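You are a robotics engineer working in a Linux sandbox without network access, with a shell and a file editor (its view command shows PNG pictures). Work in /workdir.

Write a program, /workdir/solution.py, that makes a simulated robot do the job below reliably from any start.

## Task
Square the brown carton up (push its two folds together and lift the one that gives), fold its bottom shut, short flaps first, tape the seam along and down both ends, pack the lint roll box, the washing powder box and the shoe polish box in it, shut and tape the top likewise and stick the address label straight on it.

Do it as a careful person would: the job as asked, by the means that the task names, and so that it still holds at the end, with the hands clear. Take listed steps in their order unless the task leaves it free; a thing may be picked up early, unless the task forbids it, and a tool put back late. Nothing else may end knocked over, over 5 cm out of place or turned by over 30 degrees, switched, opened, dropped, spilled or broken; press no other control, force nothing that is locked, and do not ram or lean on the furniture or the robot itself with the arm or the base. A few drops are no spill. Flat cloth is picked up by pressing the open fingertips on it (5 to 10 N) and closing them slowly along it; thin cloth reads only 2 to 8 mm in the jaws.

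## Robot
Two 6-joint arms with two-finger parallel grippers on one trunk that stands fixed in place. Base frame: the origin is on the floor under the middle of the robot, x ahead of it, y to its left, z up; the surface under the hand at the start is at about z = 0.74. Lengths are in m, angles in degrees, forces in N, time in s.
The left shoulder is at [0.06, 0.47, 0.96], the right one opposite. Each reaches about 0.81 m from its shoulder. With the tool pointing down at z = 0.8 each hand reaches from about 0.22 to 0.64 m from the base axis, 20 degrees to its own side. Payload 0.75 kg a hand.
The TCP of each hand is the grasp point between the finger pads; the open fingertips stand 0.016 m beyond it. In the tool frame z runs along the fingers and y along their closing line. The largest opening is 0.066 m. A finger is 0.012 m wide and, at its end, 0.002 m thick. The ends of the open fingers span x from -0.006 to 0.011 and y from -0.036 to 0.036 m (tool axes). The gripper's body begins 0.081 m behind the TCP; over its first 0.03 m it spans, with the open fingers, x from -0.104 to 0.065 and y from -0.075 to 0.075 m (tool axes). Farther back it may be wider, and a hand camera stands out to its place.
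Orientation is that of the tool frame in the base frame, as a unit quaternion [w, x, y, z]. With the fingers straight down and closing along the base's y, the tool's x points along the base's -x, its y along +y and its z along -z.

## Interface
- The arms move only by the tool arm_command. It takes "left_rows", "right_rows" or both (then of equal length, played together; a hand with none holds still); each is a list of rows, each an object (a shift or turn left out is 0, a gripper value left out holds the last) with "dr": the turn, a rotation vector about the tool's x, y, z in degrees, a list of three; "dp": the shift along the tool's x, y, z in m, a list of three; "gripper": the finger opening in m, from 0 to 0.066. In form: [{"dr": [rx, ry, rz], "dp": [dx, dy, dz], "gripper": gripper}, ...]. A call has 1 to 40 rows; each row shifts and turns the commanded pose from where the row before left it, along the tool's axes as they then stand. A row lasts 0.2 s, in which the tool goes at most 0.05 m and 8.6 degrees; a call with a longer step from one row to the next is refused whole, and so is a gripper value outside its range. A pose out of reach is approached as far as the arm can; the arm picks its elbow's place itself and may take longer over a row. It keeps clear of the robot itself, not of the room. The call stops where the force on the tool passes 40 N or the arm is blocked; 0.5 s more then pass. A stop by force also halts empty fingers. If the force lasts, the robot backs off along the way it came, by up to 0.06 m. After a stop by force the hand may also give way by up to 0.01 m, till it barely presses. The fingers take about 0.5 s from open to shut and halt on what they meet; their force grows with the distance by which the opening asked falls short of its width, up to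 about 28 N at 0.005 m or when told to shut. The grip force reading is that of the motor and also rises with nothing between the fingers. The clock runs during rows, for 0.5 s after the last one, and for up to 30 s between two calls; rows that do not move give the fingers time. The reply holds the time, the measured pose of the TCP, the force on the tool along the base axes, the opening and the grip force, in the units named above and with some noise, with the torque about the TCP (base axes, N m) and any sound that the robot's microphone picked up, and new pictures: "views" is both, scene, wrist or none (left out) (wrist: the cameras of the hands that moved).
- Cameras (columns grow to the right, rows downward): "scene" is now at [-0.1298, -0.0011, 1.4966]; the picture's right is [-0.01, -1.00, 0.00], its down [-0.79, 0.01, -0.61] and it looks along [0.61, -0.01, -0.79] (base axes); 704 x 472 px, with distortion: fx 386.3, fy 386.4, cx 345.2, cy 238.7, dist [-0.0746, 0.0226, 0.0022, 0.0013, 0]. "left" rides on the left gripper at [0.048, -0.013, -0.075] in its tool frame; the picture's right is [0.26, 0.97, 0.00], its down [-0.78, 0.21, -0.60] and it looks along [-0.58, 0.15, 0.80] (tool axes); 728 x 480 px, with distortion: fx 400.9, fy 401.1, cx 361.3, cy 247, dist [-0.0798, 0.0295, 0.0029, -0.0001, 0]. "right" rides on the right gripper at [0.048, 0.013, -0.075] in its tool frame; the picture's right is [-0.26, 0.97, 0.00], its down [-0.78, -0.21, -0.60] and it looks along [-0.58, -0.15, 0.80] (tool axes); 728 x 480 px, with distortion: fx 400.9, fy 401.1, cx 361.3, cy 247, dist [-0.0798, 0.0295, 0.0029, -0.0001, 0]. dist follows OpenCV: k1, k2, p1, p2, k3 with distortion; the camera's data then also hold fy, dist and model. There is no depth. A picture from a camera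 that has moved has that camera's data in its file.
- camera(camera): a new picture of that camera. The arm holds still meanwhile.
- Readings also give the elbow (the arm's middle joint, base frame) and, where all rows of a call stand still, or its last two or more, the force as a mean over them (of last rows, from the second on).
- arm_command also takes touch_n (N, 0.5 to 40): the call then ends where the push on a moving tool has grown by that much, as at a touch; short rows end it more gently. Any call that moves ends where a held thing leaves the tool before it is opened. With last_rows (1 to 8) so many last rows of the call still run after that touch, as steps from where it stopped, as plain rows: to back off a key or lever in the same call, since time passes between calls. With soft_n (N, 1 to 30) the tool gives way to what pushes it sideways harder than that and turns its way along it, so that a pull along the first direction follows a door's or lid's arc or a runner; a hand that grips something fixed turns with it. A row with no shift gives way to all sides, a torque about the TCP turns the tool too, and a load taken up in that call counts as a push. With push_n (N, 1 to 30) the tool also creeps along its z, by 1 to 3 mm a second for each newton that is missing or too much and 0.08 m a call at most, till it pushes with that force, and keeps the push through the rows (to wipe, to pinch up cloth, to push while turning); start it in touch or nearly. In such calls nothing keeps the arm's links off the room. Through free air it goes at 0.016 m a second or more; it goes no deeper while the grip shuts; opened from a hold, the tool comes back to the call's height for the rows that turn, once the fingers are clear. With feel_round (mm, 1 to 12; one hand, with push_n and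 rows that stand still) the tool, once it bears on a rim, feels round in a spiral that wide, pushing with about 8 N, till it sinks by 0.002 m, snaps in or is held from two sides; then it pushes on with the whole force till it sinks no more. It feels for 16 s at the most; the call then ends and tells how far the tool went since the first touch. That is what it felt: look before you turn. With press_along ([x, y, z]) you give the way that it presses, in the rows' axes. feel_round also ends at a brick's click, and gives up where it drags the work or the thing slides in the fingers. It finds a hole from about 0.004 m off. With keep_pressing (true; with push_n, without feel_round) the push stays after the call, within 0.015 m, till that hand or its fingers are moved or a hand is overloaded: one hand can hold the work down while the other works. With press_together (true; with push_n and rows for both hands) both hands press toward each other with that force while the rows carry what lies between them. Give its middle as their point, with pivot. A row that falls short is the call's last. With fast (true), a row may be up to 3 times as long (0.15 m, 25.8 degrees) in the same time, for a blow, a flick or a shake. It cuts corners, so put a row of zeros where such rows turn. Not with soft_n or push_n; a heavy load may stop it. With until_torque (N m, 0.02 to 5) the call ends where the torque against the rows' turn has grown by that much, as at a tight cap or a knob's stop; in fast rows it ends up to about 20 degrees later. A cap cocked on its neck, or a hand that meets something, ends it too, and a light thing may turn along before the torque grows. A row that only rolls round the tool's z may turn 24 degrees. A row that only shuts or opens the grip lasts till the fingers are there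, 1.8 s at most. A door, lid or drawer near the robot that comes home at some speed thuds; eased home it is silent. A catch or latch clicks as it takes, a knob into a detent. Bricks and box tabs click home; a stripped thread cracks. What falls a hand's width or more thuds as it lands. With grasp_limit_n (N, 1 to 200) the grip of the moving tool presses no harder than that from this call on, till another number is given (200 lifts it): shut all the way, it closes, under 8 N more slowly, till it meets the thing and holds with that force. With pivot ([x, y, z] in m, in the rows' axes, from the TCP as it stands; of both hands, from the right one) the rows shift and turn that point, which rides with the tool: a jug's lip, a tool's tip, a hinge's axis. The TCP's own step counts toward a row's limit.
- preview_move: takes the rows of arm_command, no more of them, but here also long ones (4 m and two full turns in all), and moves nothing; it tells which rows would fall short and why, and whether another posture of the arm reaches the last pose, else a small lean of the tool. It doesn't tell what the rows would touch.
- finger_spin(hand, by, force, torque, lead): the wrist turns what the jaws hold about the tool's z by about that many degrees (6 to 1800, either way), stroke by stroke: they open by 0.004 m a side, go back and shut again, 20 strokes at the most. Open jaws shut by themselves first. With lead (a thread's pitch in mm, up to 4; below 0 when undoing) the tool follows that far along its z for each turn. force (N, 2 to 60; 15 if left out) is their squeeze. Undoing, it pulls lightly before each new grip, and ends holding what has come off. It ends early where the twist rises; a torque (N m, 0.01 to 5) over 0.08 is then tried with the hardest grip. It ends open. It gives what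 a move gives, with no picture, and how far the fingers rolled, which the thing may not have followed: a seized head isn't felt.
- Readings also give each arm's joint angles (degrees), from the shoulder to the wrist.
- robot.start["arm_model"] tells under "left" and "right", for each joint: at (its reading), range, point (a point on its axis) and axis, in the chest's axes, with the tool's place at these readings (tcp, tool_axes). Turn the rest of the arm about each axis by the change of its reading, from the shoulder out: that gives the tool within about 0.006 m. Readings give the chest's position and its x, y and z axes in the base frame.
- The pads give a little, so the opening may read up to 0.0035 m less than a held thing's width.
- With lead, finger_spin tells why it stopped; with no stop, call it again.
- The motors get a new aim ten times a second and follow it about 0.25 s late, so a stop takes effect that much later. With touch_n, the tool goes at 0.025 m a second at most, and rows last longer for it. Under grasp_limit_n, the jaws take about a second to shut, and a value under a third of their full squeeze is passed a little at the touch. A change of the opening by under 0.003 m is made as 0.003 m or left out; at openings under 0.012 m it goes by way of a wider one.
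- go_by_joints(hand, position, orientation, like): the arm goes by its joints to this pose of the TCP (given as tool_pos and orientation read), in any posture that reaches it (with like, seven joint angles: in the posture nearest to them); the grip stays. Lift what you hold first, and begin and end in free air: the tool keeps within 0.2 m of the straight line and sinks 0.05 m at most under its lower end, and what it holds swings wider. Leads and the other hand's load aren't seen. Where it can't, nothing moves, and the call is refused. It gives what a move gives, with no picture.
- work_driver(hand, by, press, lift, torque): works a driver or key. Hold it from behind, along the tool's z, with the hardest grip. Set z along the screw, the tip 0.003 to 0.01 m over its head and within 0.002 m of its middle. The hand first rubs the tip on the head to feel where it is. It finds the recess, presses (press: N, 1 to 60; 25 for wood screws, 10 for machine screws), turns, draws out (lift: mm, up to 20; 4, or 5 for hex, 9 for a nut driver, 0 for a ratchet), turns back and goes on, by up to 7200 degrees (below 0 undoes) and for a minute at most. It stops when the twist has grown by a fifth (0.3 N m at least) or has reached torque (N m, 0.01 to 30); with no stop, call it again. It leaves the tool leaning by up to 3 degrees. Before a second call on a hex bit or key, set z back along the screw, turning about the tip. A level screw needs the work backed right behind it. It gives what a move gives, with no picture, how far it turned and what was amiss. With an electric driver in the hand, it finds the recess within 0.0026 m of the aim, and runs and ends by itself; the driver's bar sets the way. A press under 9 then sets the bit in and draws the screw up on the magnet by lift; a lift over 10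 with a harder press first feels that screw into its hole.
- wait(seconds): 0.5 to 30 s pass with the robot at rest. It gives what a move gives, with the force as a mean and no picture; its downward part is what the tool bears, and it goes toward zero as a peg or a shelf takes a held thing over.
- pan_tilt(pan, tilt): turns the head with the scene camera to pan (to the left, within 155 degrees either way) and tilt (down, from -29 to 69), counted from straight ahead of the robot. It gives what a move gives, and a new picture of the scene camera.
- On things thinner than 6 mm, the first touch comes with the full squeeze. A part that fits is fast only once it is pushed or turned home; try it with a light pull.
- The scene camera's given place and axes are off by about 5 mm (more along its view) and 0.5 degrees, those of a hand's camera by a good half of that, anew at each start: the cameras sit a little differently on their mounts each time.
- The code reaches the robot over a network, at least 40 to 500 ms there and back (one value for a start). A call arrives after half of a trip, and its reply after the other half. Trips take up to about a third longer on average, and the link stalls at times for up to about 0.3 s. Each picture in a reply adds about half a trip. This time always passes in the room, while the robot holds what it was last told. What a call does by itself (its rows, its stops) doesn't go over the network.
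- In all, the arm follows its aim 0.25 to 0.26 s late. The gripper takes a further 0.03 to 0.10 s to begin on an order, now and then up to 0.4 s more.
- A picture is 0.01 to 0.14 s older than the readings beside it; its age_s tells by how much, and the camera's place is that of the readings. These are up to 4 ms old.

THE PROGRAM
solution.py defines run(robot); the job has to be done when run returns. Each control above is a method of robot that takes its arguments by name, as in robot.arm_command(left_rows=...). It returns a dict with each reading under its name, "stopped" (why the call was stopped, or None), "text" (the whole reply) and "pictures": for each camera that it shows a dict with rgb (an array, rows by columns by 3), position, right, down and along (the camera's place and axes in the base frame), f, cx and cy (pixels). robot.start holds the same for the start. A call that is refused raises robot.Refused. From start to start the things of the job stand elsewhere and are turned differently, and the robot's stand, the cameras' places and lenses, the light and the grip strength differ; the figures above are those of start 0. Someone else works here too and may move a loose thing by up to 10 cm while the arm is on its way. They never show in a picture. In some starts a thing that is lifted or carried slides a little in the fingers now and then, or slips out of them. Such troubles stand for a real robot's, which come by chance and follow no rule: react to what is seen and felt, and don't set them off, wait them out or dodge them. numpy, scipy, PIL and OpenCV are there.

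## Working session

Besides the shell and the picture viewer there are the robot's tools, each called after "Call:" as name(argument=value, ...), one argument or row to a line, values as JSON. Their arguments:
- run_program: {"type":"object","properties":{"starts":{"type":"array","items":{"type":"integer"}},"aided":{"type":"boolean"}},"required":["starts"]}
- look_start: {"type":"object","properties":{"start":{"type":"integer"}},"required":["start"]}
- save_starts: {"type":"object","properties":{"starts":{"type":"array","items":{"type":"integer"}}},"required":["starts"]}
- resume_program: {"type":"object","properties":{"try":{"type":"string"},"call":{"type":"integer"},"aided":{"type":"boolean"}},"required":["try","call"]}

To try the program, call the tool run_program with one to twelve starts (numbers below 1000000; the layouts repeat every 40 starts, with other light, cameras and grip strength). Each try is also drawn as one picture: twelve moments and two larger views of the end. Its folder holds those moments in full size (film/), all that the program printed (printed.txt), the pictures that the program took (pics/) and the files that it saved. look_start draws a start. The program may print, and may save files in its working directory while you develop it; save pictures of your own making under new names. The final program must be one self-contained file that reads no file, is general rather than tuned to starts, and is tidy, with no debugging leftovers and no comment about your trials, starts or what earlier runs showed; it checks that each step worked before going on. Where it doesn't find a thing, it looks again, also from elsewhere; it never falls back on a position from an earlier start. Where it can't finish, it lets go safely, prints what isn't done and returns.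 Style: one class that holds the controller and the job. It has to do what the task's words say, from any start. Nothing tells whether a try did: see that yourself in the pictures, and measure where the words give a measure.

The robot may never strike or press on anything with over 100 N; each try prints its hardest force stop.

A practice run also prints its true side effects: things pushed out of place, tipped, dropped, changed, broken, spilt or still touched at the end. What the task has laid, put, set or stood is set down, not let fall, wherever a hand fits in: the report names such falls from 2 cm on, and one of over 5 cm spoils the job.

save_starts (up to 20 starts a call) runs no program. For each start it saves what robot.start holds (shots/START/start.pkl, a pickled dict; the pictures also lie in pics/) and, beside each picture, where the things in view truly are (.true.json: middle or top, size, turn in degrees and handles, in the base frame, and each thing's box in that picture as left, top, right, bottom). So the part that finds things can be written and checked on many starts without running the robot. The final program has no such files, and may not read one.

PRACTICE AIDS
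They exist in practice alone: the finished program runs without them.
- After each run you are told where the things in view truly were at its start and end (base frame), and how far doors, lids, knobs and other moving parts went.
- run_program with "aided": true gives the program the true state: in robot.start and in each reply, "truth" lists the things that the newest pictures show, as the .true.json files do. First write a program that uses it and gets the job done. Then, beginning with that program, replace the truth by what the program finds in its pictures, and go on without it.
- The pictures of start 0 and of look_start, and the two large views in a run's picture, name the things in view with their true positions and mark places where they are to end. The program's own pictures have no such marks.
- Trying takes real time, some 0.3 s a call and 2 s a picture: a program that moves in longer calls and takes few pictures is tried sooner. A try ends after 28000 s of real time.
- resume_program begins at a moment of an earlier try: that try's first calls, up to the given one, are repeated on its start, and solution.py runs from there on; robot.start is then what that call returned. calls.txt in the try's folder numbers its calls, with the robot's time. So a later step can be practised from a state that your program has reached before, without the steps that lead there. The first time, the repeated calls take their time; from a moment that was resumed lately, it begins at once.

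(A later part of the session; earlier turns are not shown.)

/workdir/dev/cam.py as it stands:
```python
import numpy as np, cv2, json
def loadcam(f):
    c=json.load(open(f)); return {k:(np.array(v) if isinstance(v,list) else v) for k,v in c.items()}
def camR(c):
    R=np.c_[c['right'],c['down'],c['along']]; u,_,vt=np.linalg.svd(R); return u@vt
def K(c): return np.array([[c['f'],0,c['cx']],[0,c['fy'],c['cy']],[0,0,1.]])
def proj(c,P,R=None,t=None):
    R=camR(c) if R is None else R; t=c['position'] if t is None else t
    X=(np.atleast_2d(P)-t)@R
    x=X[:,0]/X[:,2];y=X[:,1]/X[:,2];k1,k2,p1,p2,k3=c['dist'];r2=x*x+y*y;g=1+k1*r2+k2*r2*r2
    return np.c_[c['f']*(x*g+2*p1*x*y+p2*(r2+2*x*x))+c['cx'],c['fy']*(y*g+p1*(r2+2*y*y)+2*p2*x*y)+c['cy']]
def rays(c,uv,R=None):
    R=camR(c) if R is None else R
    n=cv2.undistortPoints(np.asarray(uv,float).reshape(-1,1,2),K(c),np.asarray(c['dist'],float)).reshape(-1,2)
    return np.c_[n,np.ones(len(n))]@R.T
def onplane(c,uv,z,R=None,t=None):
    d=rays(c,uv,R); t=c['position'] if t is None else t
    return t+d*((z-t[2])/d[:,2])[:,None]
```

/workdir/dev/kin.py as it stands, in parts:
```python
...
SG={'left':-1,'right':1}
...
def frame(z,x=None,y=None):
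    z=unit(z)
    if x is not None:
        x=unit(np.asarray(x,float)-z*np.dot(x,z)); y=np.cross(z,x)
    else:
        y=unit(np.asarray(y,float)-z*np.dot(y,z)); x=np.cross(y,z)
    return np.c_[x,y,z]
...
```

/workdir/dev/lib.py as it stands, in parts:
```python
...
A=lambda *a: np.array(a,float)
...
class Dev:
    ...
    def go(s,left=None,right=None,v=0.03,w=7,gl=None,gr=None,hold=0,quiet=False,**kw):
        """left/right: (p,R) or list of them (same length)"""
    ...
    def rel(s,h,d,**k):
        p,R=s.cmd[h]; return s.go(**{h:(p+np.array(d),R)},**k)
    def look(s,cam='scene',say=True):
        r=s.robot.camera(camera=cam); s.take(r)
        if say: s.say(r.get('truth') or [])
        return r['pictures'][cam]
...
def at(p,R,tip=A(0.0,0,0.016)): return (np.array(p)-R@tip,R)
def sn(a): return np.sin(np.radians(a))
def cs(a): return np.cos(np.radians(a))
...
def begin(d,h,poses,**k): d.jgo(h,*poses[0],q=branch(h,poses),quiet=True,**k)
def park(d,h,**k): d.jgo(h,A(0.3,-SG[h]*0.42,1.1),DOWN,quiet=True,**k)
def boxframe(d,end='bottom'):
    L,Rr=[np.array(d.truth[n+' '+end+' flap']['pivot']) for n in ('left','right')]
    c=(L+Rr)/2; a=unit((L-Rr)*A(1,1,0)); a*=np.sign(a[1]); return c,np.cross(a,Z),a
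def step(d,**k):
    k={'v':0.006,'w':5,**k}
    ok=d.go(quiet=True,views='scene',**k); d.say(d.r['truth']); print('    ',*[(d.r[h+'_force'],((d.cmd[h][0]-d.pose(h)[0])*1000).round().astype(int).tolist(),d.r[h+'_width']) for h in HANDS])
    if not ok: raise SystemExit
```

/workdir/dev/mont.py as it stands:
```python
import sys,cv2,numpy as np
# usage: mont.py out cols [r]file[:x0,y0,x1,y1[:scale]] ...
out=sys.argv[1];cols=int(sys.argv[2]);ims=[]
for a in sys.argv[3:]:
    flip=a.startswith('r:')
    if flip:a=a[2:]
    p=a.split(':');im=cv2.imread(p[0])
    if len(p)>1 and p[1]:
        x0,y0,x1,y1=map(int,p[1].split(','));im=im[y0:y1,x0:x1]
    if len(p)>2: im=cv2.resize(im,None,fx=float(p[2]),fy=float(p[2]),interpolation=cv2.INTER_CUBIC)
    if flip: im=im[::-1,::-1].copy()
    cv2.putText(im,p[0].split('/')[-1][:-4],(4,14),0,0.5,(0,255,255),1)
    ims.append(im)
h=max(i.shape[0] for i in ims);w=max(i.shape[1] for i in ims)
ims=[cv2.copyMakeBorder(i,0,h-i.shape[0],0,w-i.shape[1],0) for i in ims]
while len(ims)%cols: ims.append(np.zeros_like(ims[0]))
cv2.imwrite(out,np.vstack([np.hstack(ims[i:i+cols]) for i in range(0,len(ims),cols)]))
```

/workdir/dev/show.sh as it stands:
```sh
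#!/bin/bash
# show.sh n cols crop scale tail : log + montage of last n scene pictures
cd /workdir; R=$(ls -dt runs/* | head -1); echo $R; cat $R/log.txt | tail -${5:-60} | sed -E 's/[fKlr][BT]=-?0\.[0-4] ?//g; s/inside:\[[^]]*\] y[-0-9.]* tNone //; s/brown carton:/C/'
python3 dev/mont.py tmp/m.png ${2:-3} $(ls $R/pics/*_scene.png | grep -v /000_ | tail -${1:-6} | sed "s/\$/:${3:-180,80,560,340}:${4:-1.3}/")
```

Call:
resume_program(
  try="051_start0",
  call=128,
  aided=true,
)

```text
start 0: the program ran to its end; ended at 257 s after 25 calls; force stops 0; side effects: none; picture: runs/052_start0/film.png
truly, at the start (base frame, m): brown carton middle [0.405, 0.005, 0.742], turned -90.0 degrees; lint roll box middle [0.595, 0.079, 0.763], turned 138.0 degrees; brown carton inside top [0.36, 0.005, 0.818], turned -90.0 degrees; washing powder box middle [0.629, -0.098, 0.76], turned 10.0 degrees; shoe polish box middle [0.6, -0.205, 0.758], turned -177.0 degrees; address label middle [0.55, 0.22, 0.815], turned -90.0 degrees; brown carton back bottom flap middle [0.316, -0.145, 0.751], turned to 0.0 degrees (shut 90.0, open 0.0); brown carton back wall middle [0.405, -0.145, 0.751], turned to 178.0 degrees (shut 90.0, open 0.0); brown carton left bottom flap middle [0.32, 0.04, 0.748], turned to 0.0 degrees (shut 90.0, open 0.0); brown carton front bottom flap middle [0.316, 0.005, 0.742], turned to 0.0 degrees (shut 90.0, open 0.0); brown carton back top flap middle [0.494, -0.145, 0.751], turned to 0.0 degrees (shut 90.0, open 0.0); brown carton left wall middle [0.405, 0.04, 0.748], turned to 2.0 degrees (shut 90.0, open 0.0); brown carton left top flap middle [0.49, 0.04, 0.748], turned to 0.0 degrees (shut 90.0, open 0.0); brown carton front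 top flap middle [0.494, 0.005, 0.742], turned to 0.0 degrees (shut 90.0, open 0.0); label feeder middle [0.576, 0.22, 0.777], turned -90.0 degrees; red tape gun middle [0.444, -0.403, 0.769], turned 5.0 degrees
truly, at the end (base frame, m): brown carton middle [0.32, 0.064, 0.866], turned -132.0 degrees; lint roll box middle [0.595, 0.079, 0.763], turned 138.0 degrees; brown carton inside top [0.377, 0.012, 0.911], turned -132.0 degrees; washing powder box middle [0.629, -0.098, 0.76], turned 10.0 degrees; shoe polish box middle [0.6, -0.205, 0.758], turned -177.0 degrees; address label middle [0.55, 0.22, 0.815], turned -90.0 degrees; red tape gun middle [0.444, -0.403, 0.769], turned 5.0 degrees; brown carton front bottom flap middle [0.32, 0.064, 0.955], turned to -0.1 degrees (shut 90.0, open 0.0); twin castor middle [0.555, 0.482, 0.784], turned -90.0 degrees; brown carton right bottom flap middle [0.326, -0.043, 0.93], turned to 64.1 degrees (shut 90.0, open 0.0); brown carton right wall middle [0.304, -0.07, 0.866], turned to 91.4 degrees (shut 90.0, open 0.0); twin castor middle [0.555, 0.558, 0.784], turned -90.0 degrees; brown carton left bottom flap middle [0.429, 0.068, 0.908], turned to 98.1 degrees (shut 90.0, open 0.0); brown carton left wall middle [0.454, 0.096, 0.866], turned to 91.4 degrees (shut 90.0, open 0.0); brown carton back bottom flap middle [0.433, -0.033, 0.955], turned to 7.4 degrees (shut 90.0, open 0.0)
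truly, parts that move: brown carton back bottom flap turns from 90 (shut) to 0 (open) degrees: 0 at the start, -15.9 to 27.2 on the way, 7.4 at the end; brown carton back wall turns from 90 (shut) to 0 (open) degrees: 178 at the start, 87.5 to 178 on the way, 88.6 at the end; brown carton left bottom flap turns from 90 (shut) to 0 (open) degrees: 0 at the start, 0 to 172 on the way, 98.1 at the end; brown carton front bottom flap turns from 90 (shut) to 0 (open) degrees: 0 at the start, -1.5 to 5.6 on the way, -0.1 at the end; brown carton back top flap turns from 90 (shut) to 0 (open) degrees: 0 at the start, 0 to 4.3 on the way, 4.3 at the end; brown carton left wall turns from 90 (shut) to 0 (open) degrees: 2 at the start, 2 to 92.5 on the way, 91.4 at the end; brown carton left top flap turns from 90 (shut) to 0 (open) degrees: 0 at the start, 0 to 0 on the way, 0 at the end; brown carton front top flap turns from 90 (shut) to 0 (open) degrees: 0 at the start, -4.7 to 1.5 on the way, 1.4 at the end
```

```bash
cd /workdir; dev/show.sh 19 7 220,90,540,340 0.68 90
```

```text
runs/052_start0
branch left [ 74. -11. 121. -54.  19.  62.] [ 54.  12. 110.  31.  21. -43.] margin 46 minq4 5.0
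jgo left [44.  3. 82. -8. 86. 39.] [ 74. -11. 121. -54.  19.  62.]
#131 T KB=-15.9 KT=2.5 Kw=92.7 C[0.266, 0.018, 0.867] y-96.0 t90 fB=-1.5 lB=104.7 lw=87.3 rB=106.7 rw=87.3
     ([0.4, -0.4, 1.9], [4, 3, -3], 0.0008) ([-1.1, 0.4, 7.0], [5, -7, -7], 0.0)
#132 T KB=-15.9 KT=2.5 Kw=92.5 C[0.268, 0.018, 0.868] y-96.0 t90 lB=100.2 lw=87.5 rB=107.1 rw=87.5
     ([-3.4, 3.0, 0.1], [8, -2, 5], 0.0008) ([-1.7, 0.1, 8.0], [4, -6, -7], 0.0)
#133 T KB=-15.9 KT=2.5 Kw=87.6 C[0.278, 0.017, 0.869] y-101.0 t91 lB=99.1 lw=92.4 rB=107.6 rw=92.4
     ([-3.2, 4.9, 1.0], [8, -1, 4], 0.0008) ([-1.1, -0.7, 7.1], [3, -6, -7], 0.0)
#134 T KB=-15.8 KT=2.5 Kw=87.6 C[0.292, 0.021, 0.866] y-106.0 t90 fB=1.4 lB=99.0 lw=92.4 rB=107.7 rw=92.4
     ([-3.2, 4.4, -0.2], [8, -1, 5], 0.0006) ([-0.4, 0.7, 3.6], [3, -5, -5], 0.0)
#135 T KB=-15.8 KT=2.7 Kw=87.6 C[0.3, 0.024, 0.866] y-109.0 t90 fB=1.5 lB=99.0 lw=92.4 rB=107.9 rw=92.4
     ([-2.2, 5.0, 0.4], [9, -1, 5], 0.0006) ([-0.2, 0.7, 4.5], [1, -4, -5], 0.0)
#136 T KB=-15.8 KT=4.3 Kw=87.5 C[0.31, 0.026, 0.866] y-112.0 t90 fB=1.9 fT=-0.6 lB=99.0 lw=92.5 rB=108.2 rw=92.5
     ([-3.7, 4.5, 0.4], [11, 0, 4], 0.0006) ([0.4, -0.4, 5.1], [-1, -2, -5], 0.0)
#137 T KB=-15.8 Kw=87.5 C[0.32, 0.026, 0.866] y-114.0 t90 fB=5.6 fT=-1.3 lB=99.0 lw=92.5 rB=108.1 rw=92.5
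     ([-5.3, 7.4, 6.2], [4, -2, -1], 0.0003) ([0.2, -1.3, 5.6], [-4, 0, -5], 0.0)
#138 T KB=-15.8 Kw=87.5 C[0.324, 0.024, 0.866] y-115.0 t90 fB=4.7 fT=-4.3 lB=99.0 lw=92.5 rB=107.5 rw=92.5
     ([-3.0, 7.0, 13.4], [-1, 0, -10], 0.0003) ([0.2, -0.5, 4.2], [-4, 0, -5], 0.0)
#139 T KB=-15.8 Kw=87.6 C[0.325, 0.024, 0.866] y-115.0 t90 fB=4.5 fT=-4.5 lB=99.0 lw=92.4 rB=98.5 rw=92.4
     ([-2.3, 7.0, 13.0], [-1, 0, -10], 0.0003) ([3.8, 3.8, -3.7], [1, -2, 8], 0.0)
#140 T KB=-15.8 Kw=87.6 C[0.325, 0.024, 0.866] y-115.0 t90 fB=4.5 fT=-4.6 lB=99.0 lw=92.4 rB=96.8 rw=92.4
     ([-1.6, 5.2, 13.1], [-1, 0, -9], 0.0003) ([3.5, 3.4, -1.8], [-1, -2, 5], 0.0)
branch right [ 22.  32.  64.  60.  81. -91.] [ 40.  22.  96.  45.  44. -79.] margin 34 minq4 44.0
jgo right [  29.   -1.  124. -107.  -50.   72.] [ 22.  32.  64.  60.  81. -91.]
#142 T KB=-15.8 Kw=87.6 C[0.325, 0.024, 0.866] y-115.0 t90 fB=4.5 fT=-4.6 lB=99.0 lw=92.4 rB=96.0 rw=92.4
     ([-1.6, 5.5, 11.9], [-1, 0, -9], 0.0005) ([1.4, -0.2, 2.2], [2, 0, -3], 0.0)
#143 T KB=-15.8 Kw=87.6 C[0.325, 0.023, 0.866] y-115.0 t90 fB=4.5 fT=-4.6 lB=99.0 lw=92.4 rB=95.9 rw=92.4
     ([-1.9, 4.8, 13.7], [-1, 0, -9], 0.0005) ([8.2, 3.0, -1.3], [0, 0, 13], 0.0)
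#144 T KB=-3.9 Kw=88.2 C[0.325, 0.023, 0.866] y-115.0 t90 fB=4.7 fT=-4.7 lB=99.0 lw=91.8 rB=80.6 rw=91.8
     ([-2.5, 6.2, 12.1], [0, 0, -9], 0.0003) ([10.3, 1.8, 0.7], [-9, 9, 13], 0.0)
#145 T KB=8.2 Kw=88.2 C[0.325, 0.023, 0.866] y-115.0 t90 fB=4.7 fT=-4.7 lB=99.0 lw=91.8 rB=80.3 rw=91.8
     ([-2.8, 4.5, 12.1], [0, 0, -9], 0.0003) ([9.0, 1.7, 0.6], [-12, 10, 9], 0.0)
#146 T KB=19.7 Kw=88.2 C[0.324, 0.023, 0.866] y-115.0 t90 fB=4.8 fT=-4.6 lB=99.0 lw=91.8 rB=80.3 rw=91.8
     ([-3.0, 5.6, 12.3], [0, 0, -9], 0.0005) ([10.7, -0.1, 3.0], [-18, 13, 2], 0.0)
#147 T KB=25.5 Kw=88.2 C[0.324, 0.023, 0.866] y-115.0 t90 fB=4.8 fT=-4.5 lB=99.0 lw=91.8 rB=80.2 rw=91.8
     ([-2.9, 6.9, 13.3], [0, 0, -9], 0.0005) ([11.0, -1.6, 7.7], [-27, 16, -8], 0.0)
#148 T KB=26.8 Kw=88.2 C[0.324, 0.023, 0.866] y-115.0 t90 fB=4.9 fT=-4.3 lB=99.0 lw=91.8 rB=80.3 rw=91.8
     ([-5.4, 8.5, 13.9], [0, 0, -9], 0.0005) ([13.3, -1.8, 12.4], [-36, 20, -16], 0.0)
#149 T KB=27.2 Kw=88.2 C[0.324, 0.023, 0.866] y-115.0 t90 fB=4.9 fT=-4.2 lB=99.0 lw=91.8 rB=80.3 rw=91.8
     ([-4.1, 8.2, 12.1], [0, 0, -9], 0.0003) ([7.1, -10.4, 21.8], [-36, 20, -26], 0.0)
jgo left [ 52.   2. 104.  20.  38. -31.] [ 12. -21. 104.  -0.  97.  12.]
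jgo right [ 37.  13.  89.  37.  57. -67.] [ 12. -21. 104.   0.  97.  12.]
#153 T KB=7.4 C[0.32, 0.064, 0.866] y-132.0 t90 lB=98.1 lw=91.4 rB=64.1 rw=91.4
```

View /workdir/tmp/m.png

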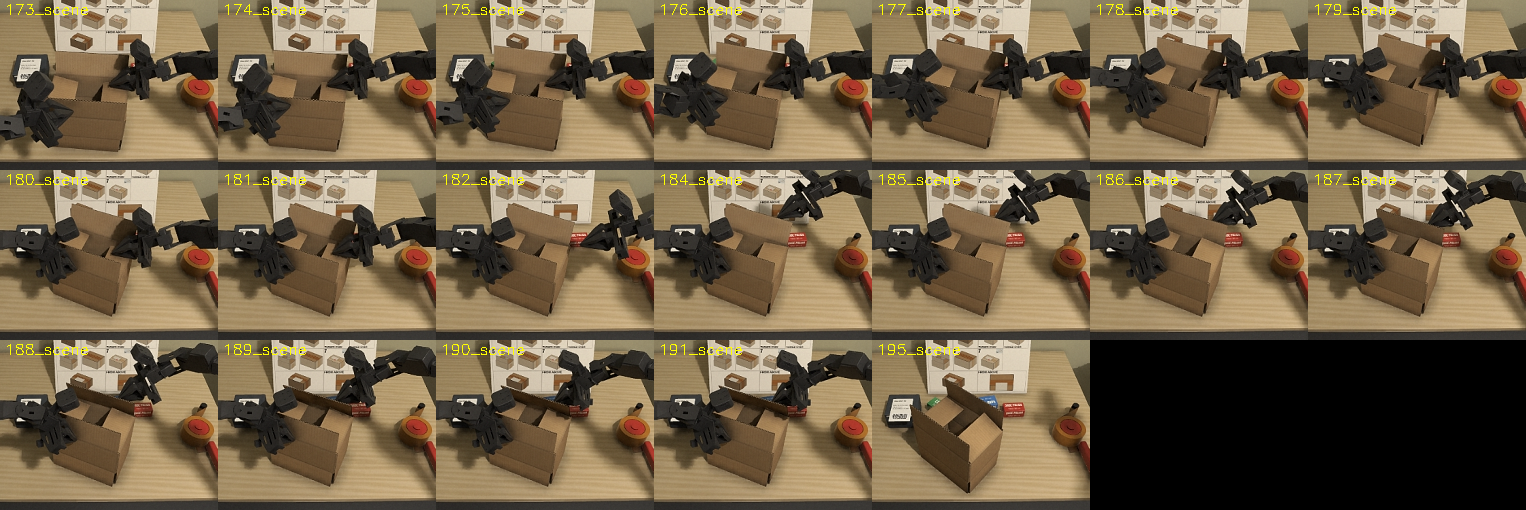

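```bash
cd /workdir; cat > solution.py <<'E'
import sys; sys.path.insert(0,'/workdir/dev')
from lib import *
def run(robot):
    d=Dev(robot,('051_start0',128))
    def longflap(h,side,t0,s=0.04,y=45):
        c,f,a=boxframe(d); u=a*SG[h]; n=-f*side; K=c-u*(0.11-s)-n*0.076+Z*0.004; g=u*cs(y)+n*sn(y)
        RR=lambda e: frame(g*cs(e)-Z*sn(e),x=-Z)
        Q=lambda t,dz: at(K+(n*sn(t)+Z*cs(t))*0.075+Z*dz,RR(max(t,0)*0.2),A(0.016,0,-0.012))
        return [Q(t0,0.04),Q(t0,-0.01)]+[Q(t,np.interp(t,(10,40),(-0.01,-0.003))) for t in range(t0+10,76,10)]+[at(K+n*r+Z*z,RR(e),A(0.006,0,0.014)) for r,z,e in ((0.066,0.008,25),(0.058,-0.008,35))]
    P=longflap('left',-1,0)
    d.rel('left',(0,0.1,0.04),gl=0,quiet=True)
    begin(d,'left',P)
    for l in P[1:]: step(d,left=l)
    c,f,a=boxframe(d)
    p,R=d.cmd['right']; step(d,right=(p+Z*0.025-a*0.01,R)); step(d,right=(p+Z*0.11-a*0.09,R),v=0.02)
    P=longflap('right',1,-16)
    begin(d,'right',P)
    for r in P[1:]: step(d,right=r)
    d.go(left=(d.cmd['left'][0]+A(0,0.02,0.1),d.cmd['left'][1]),right=(d.cmd['right'][0]+A(0,-0.02,0.1),d.cmd['right'][1]),v=0.01,quiet=True)
    park(d,'left'); park(d,'right'); d.look()
E
```

```text
(no output)
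```

Call:
resume_program(
  try="051_start0",
  call=128,
  aided=true,
)

```text
start 0: the program ran to its end; ended at 272 s after 32 calls; force stops 0; side effects: none; picture: runs/053_start0/film.png
truly, at the start (base frame, m): brown carton middle [0.405, 0.005, 0.742], turned -90.0 degrees; lint roll box middle [0.595, 0.079, 0.763], turned 138.0 degrees; brown carton inside top [0.36, 0.005, 0.818], turned -90.0 degrees; washing powder box middle [0.629, -0.098, 0.76], turned 10.0 degrees; shoe polish box middle [0.6, -0.205, 0.758], turned -177.0 degrees; address label middle [0.55, 0.22, 0.815], turned -90.0 degrees; brown carton back bottom flap middle [0.316, -0.145, 0.751], turned to 0.0 degrees (shut 90.0, open 0.0); brown carton back wall middle [0.405, -0.145, 0.751], turned to 178.0 degrees (shut 90.0, open 0.0); brown carton left bottom flap middle [0.32, 0.04, 0.748], turned to 0.0 degrees (shut 90.0, open 0.0); brown carton front bottom flap middle [0.316, 0.005, 0.742], turned to 0.0 degrees (shut 90.0, open 0.0); brown carton back top flap middle [0.494, -0.145, 0.751], turned to 0.0 degrees (shut 90.0, open 0.0); brown carton left wall middle [0.405, 0.04, 0.748], turned to 2.0 degrees (shut 90.0, open 0.0); brown carton left top flap middle [0.49, 0.04, 0.748], turned to 0.0 degrees (shut 90.0, open 0.0); brown carton front top flap middle [0.494, 0.005, 0.742], turned to 0.0 degrees (shut 90.0, open 0.0); label feeder middle [0.576, 0.22, 0.777], turned -90.0 degrees; red tape gun middle [0.444, -0.403, 0.769], turned 5.0 degrees
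truly, at the end (base frame, m): brown carton middle [0.257, -0.012, 0.866], turned -82.0 degrees; lint roll box middle [0.595, 0.079, 0.763], turned 138.0 degrees; washing powder box middle [0.629, -0.098, 0.76], turned 10.0 degrees; shoe polish box middle [0.6, -0.205, 0.758], turned -177.0 degrees; address label middle [0.55, 0.22, 0.815], turned -90.0 degrees; red tape gun middle [0.444, -0.403, 0.769], turned 5.0 degrees; brown carton right wall middle [0.349, -0.115, 0.866], turned to 87.4 degrees (shut 90.0, open 0.0); brown carton left wall middle [0.318, 0.106, 0.866], turned to 87.4 degrees (shut 90.0, open 0.0); brown carton right bottom flap middle [0.345, -0.077, 0.914], turned to 88.4 degrees (shut 90.0, open 0.0); brown carton left bottom flap middle [0.321, 0.069, 0.907], turned to 98.9 degrees (shut 90.0, open 0.0); twin castor middle [0.555, 0.482, 0.784], turned -90.0 degrees; twin castor middle [0.555, 0.558, 0.784], turned -90.0 degrees; brown carton front bottom flap middle [0.287, -0.008, 0.94], turned to 53.4 degrees (shut 90.0, open 0.0); brown carton right top flap middle [0.349, -0.115, 0.782], turned to 0.0 degrees (shut 90.0, open 0.0); brown carton left top flap middle [0.318, 0.106, 0.782], turned to 0.5 degrees (shut 90.0, open 0.0)
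truly, parts that move: brown carton back bottom flap turns from 90 (shut) to 0 (open) degrees: 0 at the start, -15.9 to 64.8 on the way, 35.4 at the end; brown carton back wall turns from 90 (shut) to 0 (open) degrees: 178 at the start, 92.5 to 178 on the way, 92.6 at the end; brown carton left bottom flap turns from 90 (shut) to 0 (open) degrees: 0 at the start, 0 to 104.8 on the way, 98.9 at the end; brown carton front bottom flap turns from 90 (shut) to 0 (open) degrees: 0 at the start, -1.5 to 90.6 on the way, 53.4 at the end; brown carton back top flap turns from 90 (shut) to 0 (open) degrees: 0 at the start, -3.2 to 4.8 on the way, 1.8 at the end; brown carton left wall turns from 90 (shut) to 0 (open) degrees: 2 at the start, 2 to 87.5 on the way, 87.4 at the end; brown carton left top flap turns from 90 (shut) to 0 (open) degrees: 0 at the start, 0 to 0.5 on the way, 0.5 at the end; brown carton front top flap turns from 90 (shut) to 0 (open) degrees: 0 at the start, -2.4 to 7.2 on the way, 0.6 at the end
```

```bash
cd /workdir; dev/show.sh 24 8 220,90,540,340 0.6 90
```

```text
runs/053_start0
branch left [ 68.  -2. 138.  24. -48. -16.] [ 58.   7. 129.  28. -12. -24.] margin 38 minq4 12.0
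jgo left [44.  3. 82. -8. 86. 39.] [ 68.  -2. 138.  24. -48. -16.]
#131 T KB=-15.9 KT=2.5 Kw=92.5 C[0.266, 0.018, 0.866] y-96.0 t90 fB=3.6 lB=99.1 lw=87.5 rB=106.7 rw=87.5
     ([-1.7, 4.6, 16.6], [1, 2, -18], 0.0) ([-0.8, 0.7, 6.0], [5, -7, -7], 0.0)
#132 T KB=-15.9 KT=2.6 Kw=92.5 C[0.266, 0.018, 0.866] y-96.0 t90 fB=12.5 lB=99.1 lw=87.5 rB=106.8 rw=87.5
     ([-2.7, 4.4, 16.5], [3, 2, -17], 0.0) ([-2.1, 0.7, 6.3], [5, -7, -7], 0.0)
#133 T KB=-15.9 KT=2.6 Kw=92.5 C[0.266, 0.018, 0.866] y-96.0 t90 fB=21.5 lB=99.1 lw=87.5 rB=106.8 rw=87.5
     ([-2.0, 3.2, 13.0], [4, 2, -14], 0.0) ([-1.5, 1.1, 8.4], [5, -7, -7], 0.0)
#134 T KB=-15.9 KT=2.6 Kw=92.5 C[0.266, 0.018, 0.866] y-96.0 t90 fB=31.7 lB=99.1 lw=87.5 rB=106.8 rw=87.5
     ([-1.5, 1.8, 10.3], [3, 3, -11], 0.0) ([-1.2, 1.4, 9.0], [5, -7, -7], 0.0)
#135 T KB=-15.9 KT=2.6 Kw=92.5 C[0.266, 0.018, 0.866] y-96.0 t90 fB=40.6 lB=99.1 lw=87.5 rB=106.8 rw=87.5
     ([-0.6, 0.5, 8.9], [5, 3, -9], 0.0) ([-1.8, 1.7, 10.5], [5, -7, -7], 0.0)
#136 T KB=-15.9 KT=2.5 Kw=92.5 C[0.266, 0.018, 0.866] y-96.0 t90 fB=50.5 lB=99.1 lT=0.5 lw=87.4 rB=106.8 rw=87.4
     ([0.1, -1.0, 8.0], [4, 3, -8], 0.0) ([-1.5, 0.1, 8.9], [5, -7, -7], 0.0)
#137 T KB=-15.9 KT=2.5 Kw=92.6 C[0.266, 0.018, 0.866] y-96.0 t90 fB=62.0 lB=99.1 lT=0.5 lw=87.4 rB=106.8 rw=87.4
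     ([-0.5, -0.1, 7.3], [4, 2, -6], 0.0) ([-3.2, 0.2, 8.5], [5, -7, -7], 0.0)
#138 T KB=-15.9 KT=4.8 Kw=92.6 C[0.269, 0.018, 0.866] y-96.0 t90 fB=65.6 fT=-2.4 lB=99.1 lw=87.4 rB=108.4 rw=87.4
     ([-4.3, 6.8, 17.1], [4, 2, -14], 0.0) ([0.1, -0.5, 3.9], [3, -5, -6], 0.0)
#139 T KB=-15.8 KT=-1.4 Kw=92.7 C[0.256, 0.019, 0.866] y-93.0 t90 fB=89.3 fT=5.3 lB=99.1 lT=0.5 lw=87.3 rB=109.4 rw=87.3
     ([5.7, -7.1, 1.5], [-2, 5, -1], 0.0) ([-1.9, 2.4, 7.1], [8, -10, -6], 0.0)
#140 T KB=-15.8 KT=-2.2 Kw=92.7 C[0.254, 0.019, 0.866] y-93.0 t90 fB=90.5 fT=6.2 lB=99.1 lT=0.5 lw=87.3 rB=109.4 rw=87.3
     ([6.0, -4.2, 9.7], [-8, 3, -13], 0.0) ([-4.8, 1.6, 7.3], [10, -10, -6], 0.0)
#141 T KB=-15.8 KT=-2.7 Kw=92.6 C[0.254, 0.019, 0.866] y-92.0 t90 fB=90.6 fT=6.7 lB=99.1 lT=0.5 lw=87.4 rB=102.8 rw=87.4
     ([1.7, -0.2, 11.0], [-7, 3, -13], 0.0) ([4.3, 3.3, -2.5], [1, -2, 8], 0.0)
#142 T KB=-15.8 KT=-2.7 Kw=92.6 C[0.254, 0.019, 0.866] y-92.0 t90 fB=90.6 fT=6.7 lB=99.1 lT=0.5 lw=87.4 rB=98.8 rw=87.4
     ([2.5, 0.0, 12.5], [-7, 3, -13], 0.0) ([4.2, 2.2, -0.6], [-1, -1, 5], 0.0)
branch right [  29.   49.   53.   87.  103. -103.] [  35.   35.   81.   56.   81. -116.] margin 17 minq4 81.0
jgo right [  25.    1.  116. -111.  -55.   77.] [  29.   49.   53.   87.  103. -103.]
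#145 T KB=-15.8 KT=-2.7 Kw=92.6 C[0.254, 0.019, 0.866] y-92.0 t90 fB=90.6 fT=6.7 lB=99.1 lT=0.5 lw=87.4 rB=93.0 rw=87.4
     ([2.3, 0.4, 11.0], [-7, 3, -13], 0.0) ([1.5, -0.6, 1.0], [0, 0, -4], 0.0)
#146 T KB=-10.6 KT=-3.1 Kw=92.6 C[0.253, 0.019, 0.866] y-92.0 t90 fB=90.6 fT=7.1 lB=99.1 lT=0.5 lw=87.4 rB=92.2 rw=87.4
     ([1.0, 2.0, 11.8], [-6, 3, -13], 0.0) ([9.3, 5.8, 3.4], [-4, 1, 2], 0.0)
#147 T KB=-3.2 KT=-3.1 Kw=92.6 C[0.253, 0.019, 0.866] y-93.0 t90 fB=90.5 fT=7.1 lB=99.1 lT=0.5 lw=87.4 rB=91.9 rw=87.4
     ([1.0, 2.5, 11.9], [-6, 3, -13], 0.0) ([9.4, 3.6, 4.2], [-7, 1, 1], 0.0)
#148 T KB=5.3 KT=-3.2 Kw=92.6 C[0.253, 0.019, 0.866] y-93.0 t90 fB=90.5 fT=7.2 lB=99.1 lT=0.5 lw=87.4 rB=91.8 rw=87.4
     ([1.6, 2.8, 12.5], [-6, 3, -13], 0.0) ([8.4, 1.5, 3.4], [-9, 2, 1], 0.0)
#149 T KB=15.8 KT=-3.2 Kw=92.6 C[0.253, 0.019, 0.866] y-93.0 t90 fB=90.5 fT=7.2 lB=99.1 lT=0.5 lw=87.4 rB=91.8 rw=87.4
     ([1.2, 1.7, 12.4], [-6, 3, -13], 0.0) ([8.3, 2.8, 3.3], [-8, 3, 2], 0.0)
#150 T KB=23.7 KT=-3.2 Kw=92.6 C[0.253, 0.019, 0.866] y-93.0 t90 fB=90.5 fT=7.2 lB=99.1 lT=0.5 lw=87.4 rB=91.8 rw=87.4
     ([1.6, 1.9, 13.0], [-6, 3, -13], 0.0) ([10.0, 1.3, 3.5], [-10, 4, 1], 0.0)
#151 T KB=31.4 KT=-3.2 Kw=92.6 C[0.253, 0.019, 0.866] y-93.0 t90 fB=90.5 fT=7.2 lB=99.1 lT=0.5 lw=87.4 rB=91.8 rw=87.4
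     ([1.9, 3.4, 11.5], [-6, 3, -13], 0.0) ([8.1, 0.7, 4.8], [-11, 4, 0], 0.0)
#152 T KB=42.0 KT=-3.2 Kw=92.5 C[0.253, 0.019, 0.866] y-93.0 t90 fB=90.5 fT=7.2 lB=99.1 lT=0.5 lw=87.5 rB=91.8 rw=87.5
     ([1.6, 0.6, 10.8], [-6, 3, -13], 0.0) ([5.4, -0.4, 5.6], [-8, 3, -2], 0.0)
#153 T KB=54.9 KT=-3.2 Kw=92.5 C[0.253, 0.019, 0.866] y-93.0 t90 fB=90.5 fT=7.2 lB=99.1 lT=0.5 lw=87.5 rB=91.8 rw=87.5
     ([2.0, 0.5, 11.6], [-6, 3, -13], 0.0) ([4.9, 0.5, 3.5], [-5, 0, 0], 0.0)
#154 T KB=64.4 KT=-3.2 Kw=92.5 C[0.253, 0.019, 0.866] y-93.0 t90 fB=90.5 fT=7.2 lB=99.1 lT=0.5 lw=87.5 rB=91.8 rw=87.5
     ([1.9, 0.9, 12.2], [-6, 3, -13], 0.0) ([5.2, 1.1, 4.9], [-3, 0, -1], 0.0)
#155 T KB=64.5 KT=-3.2 Kw=92.6 C[0.253, 0.019, 0.866] y-92.0 t90 fB=90.5 fT=7.2 lB=99.1 lT=0.5 lw=87.4 rB=91.8 rw=87.4
     ([4.5, -2.0, 8.8], [-6, 3, -13], 0.0) ([-4.7, 7.1, 10.3], [20, -19, -12], 0.0)
#156 T KB=64.8 KT=-1.3 Kw=92.6 C[0.256, 0.02, 0.866] y-92.0 t90 fB=90.5 fT=5.5 lB=99.1 lT=0.5 lw=87.4 rB=91.8 rw=87.4
     ([9.0, -5.9, 7.1], [-9, 1, -13], 0.0) ([-11.2, -2.7, 22.6], [22, -20, -27], 0.0)
jgo left [  56.   -8.  123.  158.  -10. -156.] [ 12. -21. 104.  -0.  97.  12.]
jgo right [  33.   27.   76.   54.   90. -105.] [ 12. -21. 104.   0.  97.  12.]
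#160 T C[0.257, -0.012, 0.866] y-82.0 t90 fB=53.4 lB=98.9 lT=0.5 lw=87.4 rB=88.4 rw=87.4
```

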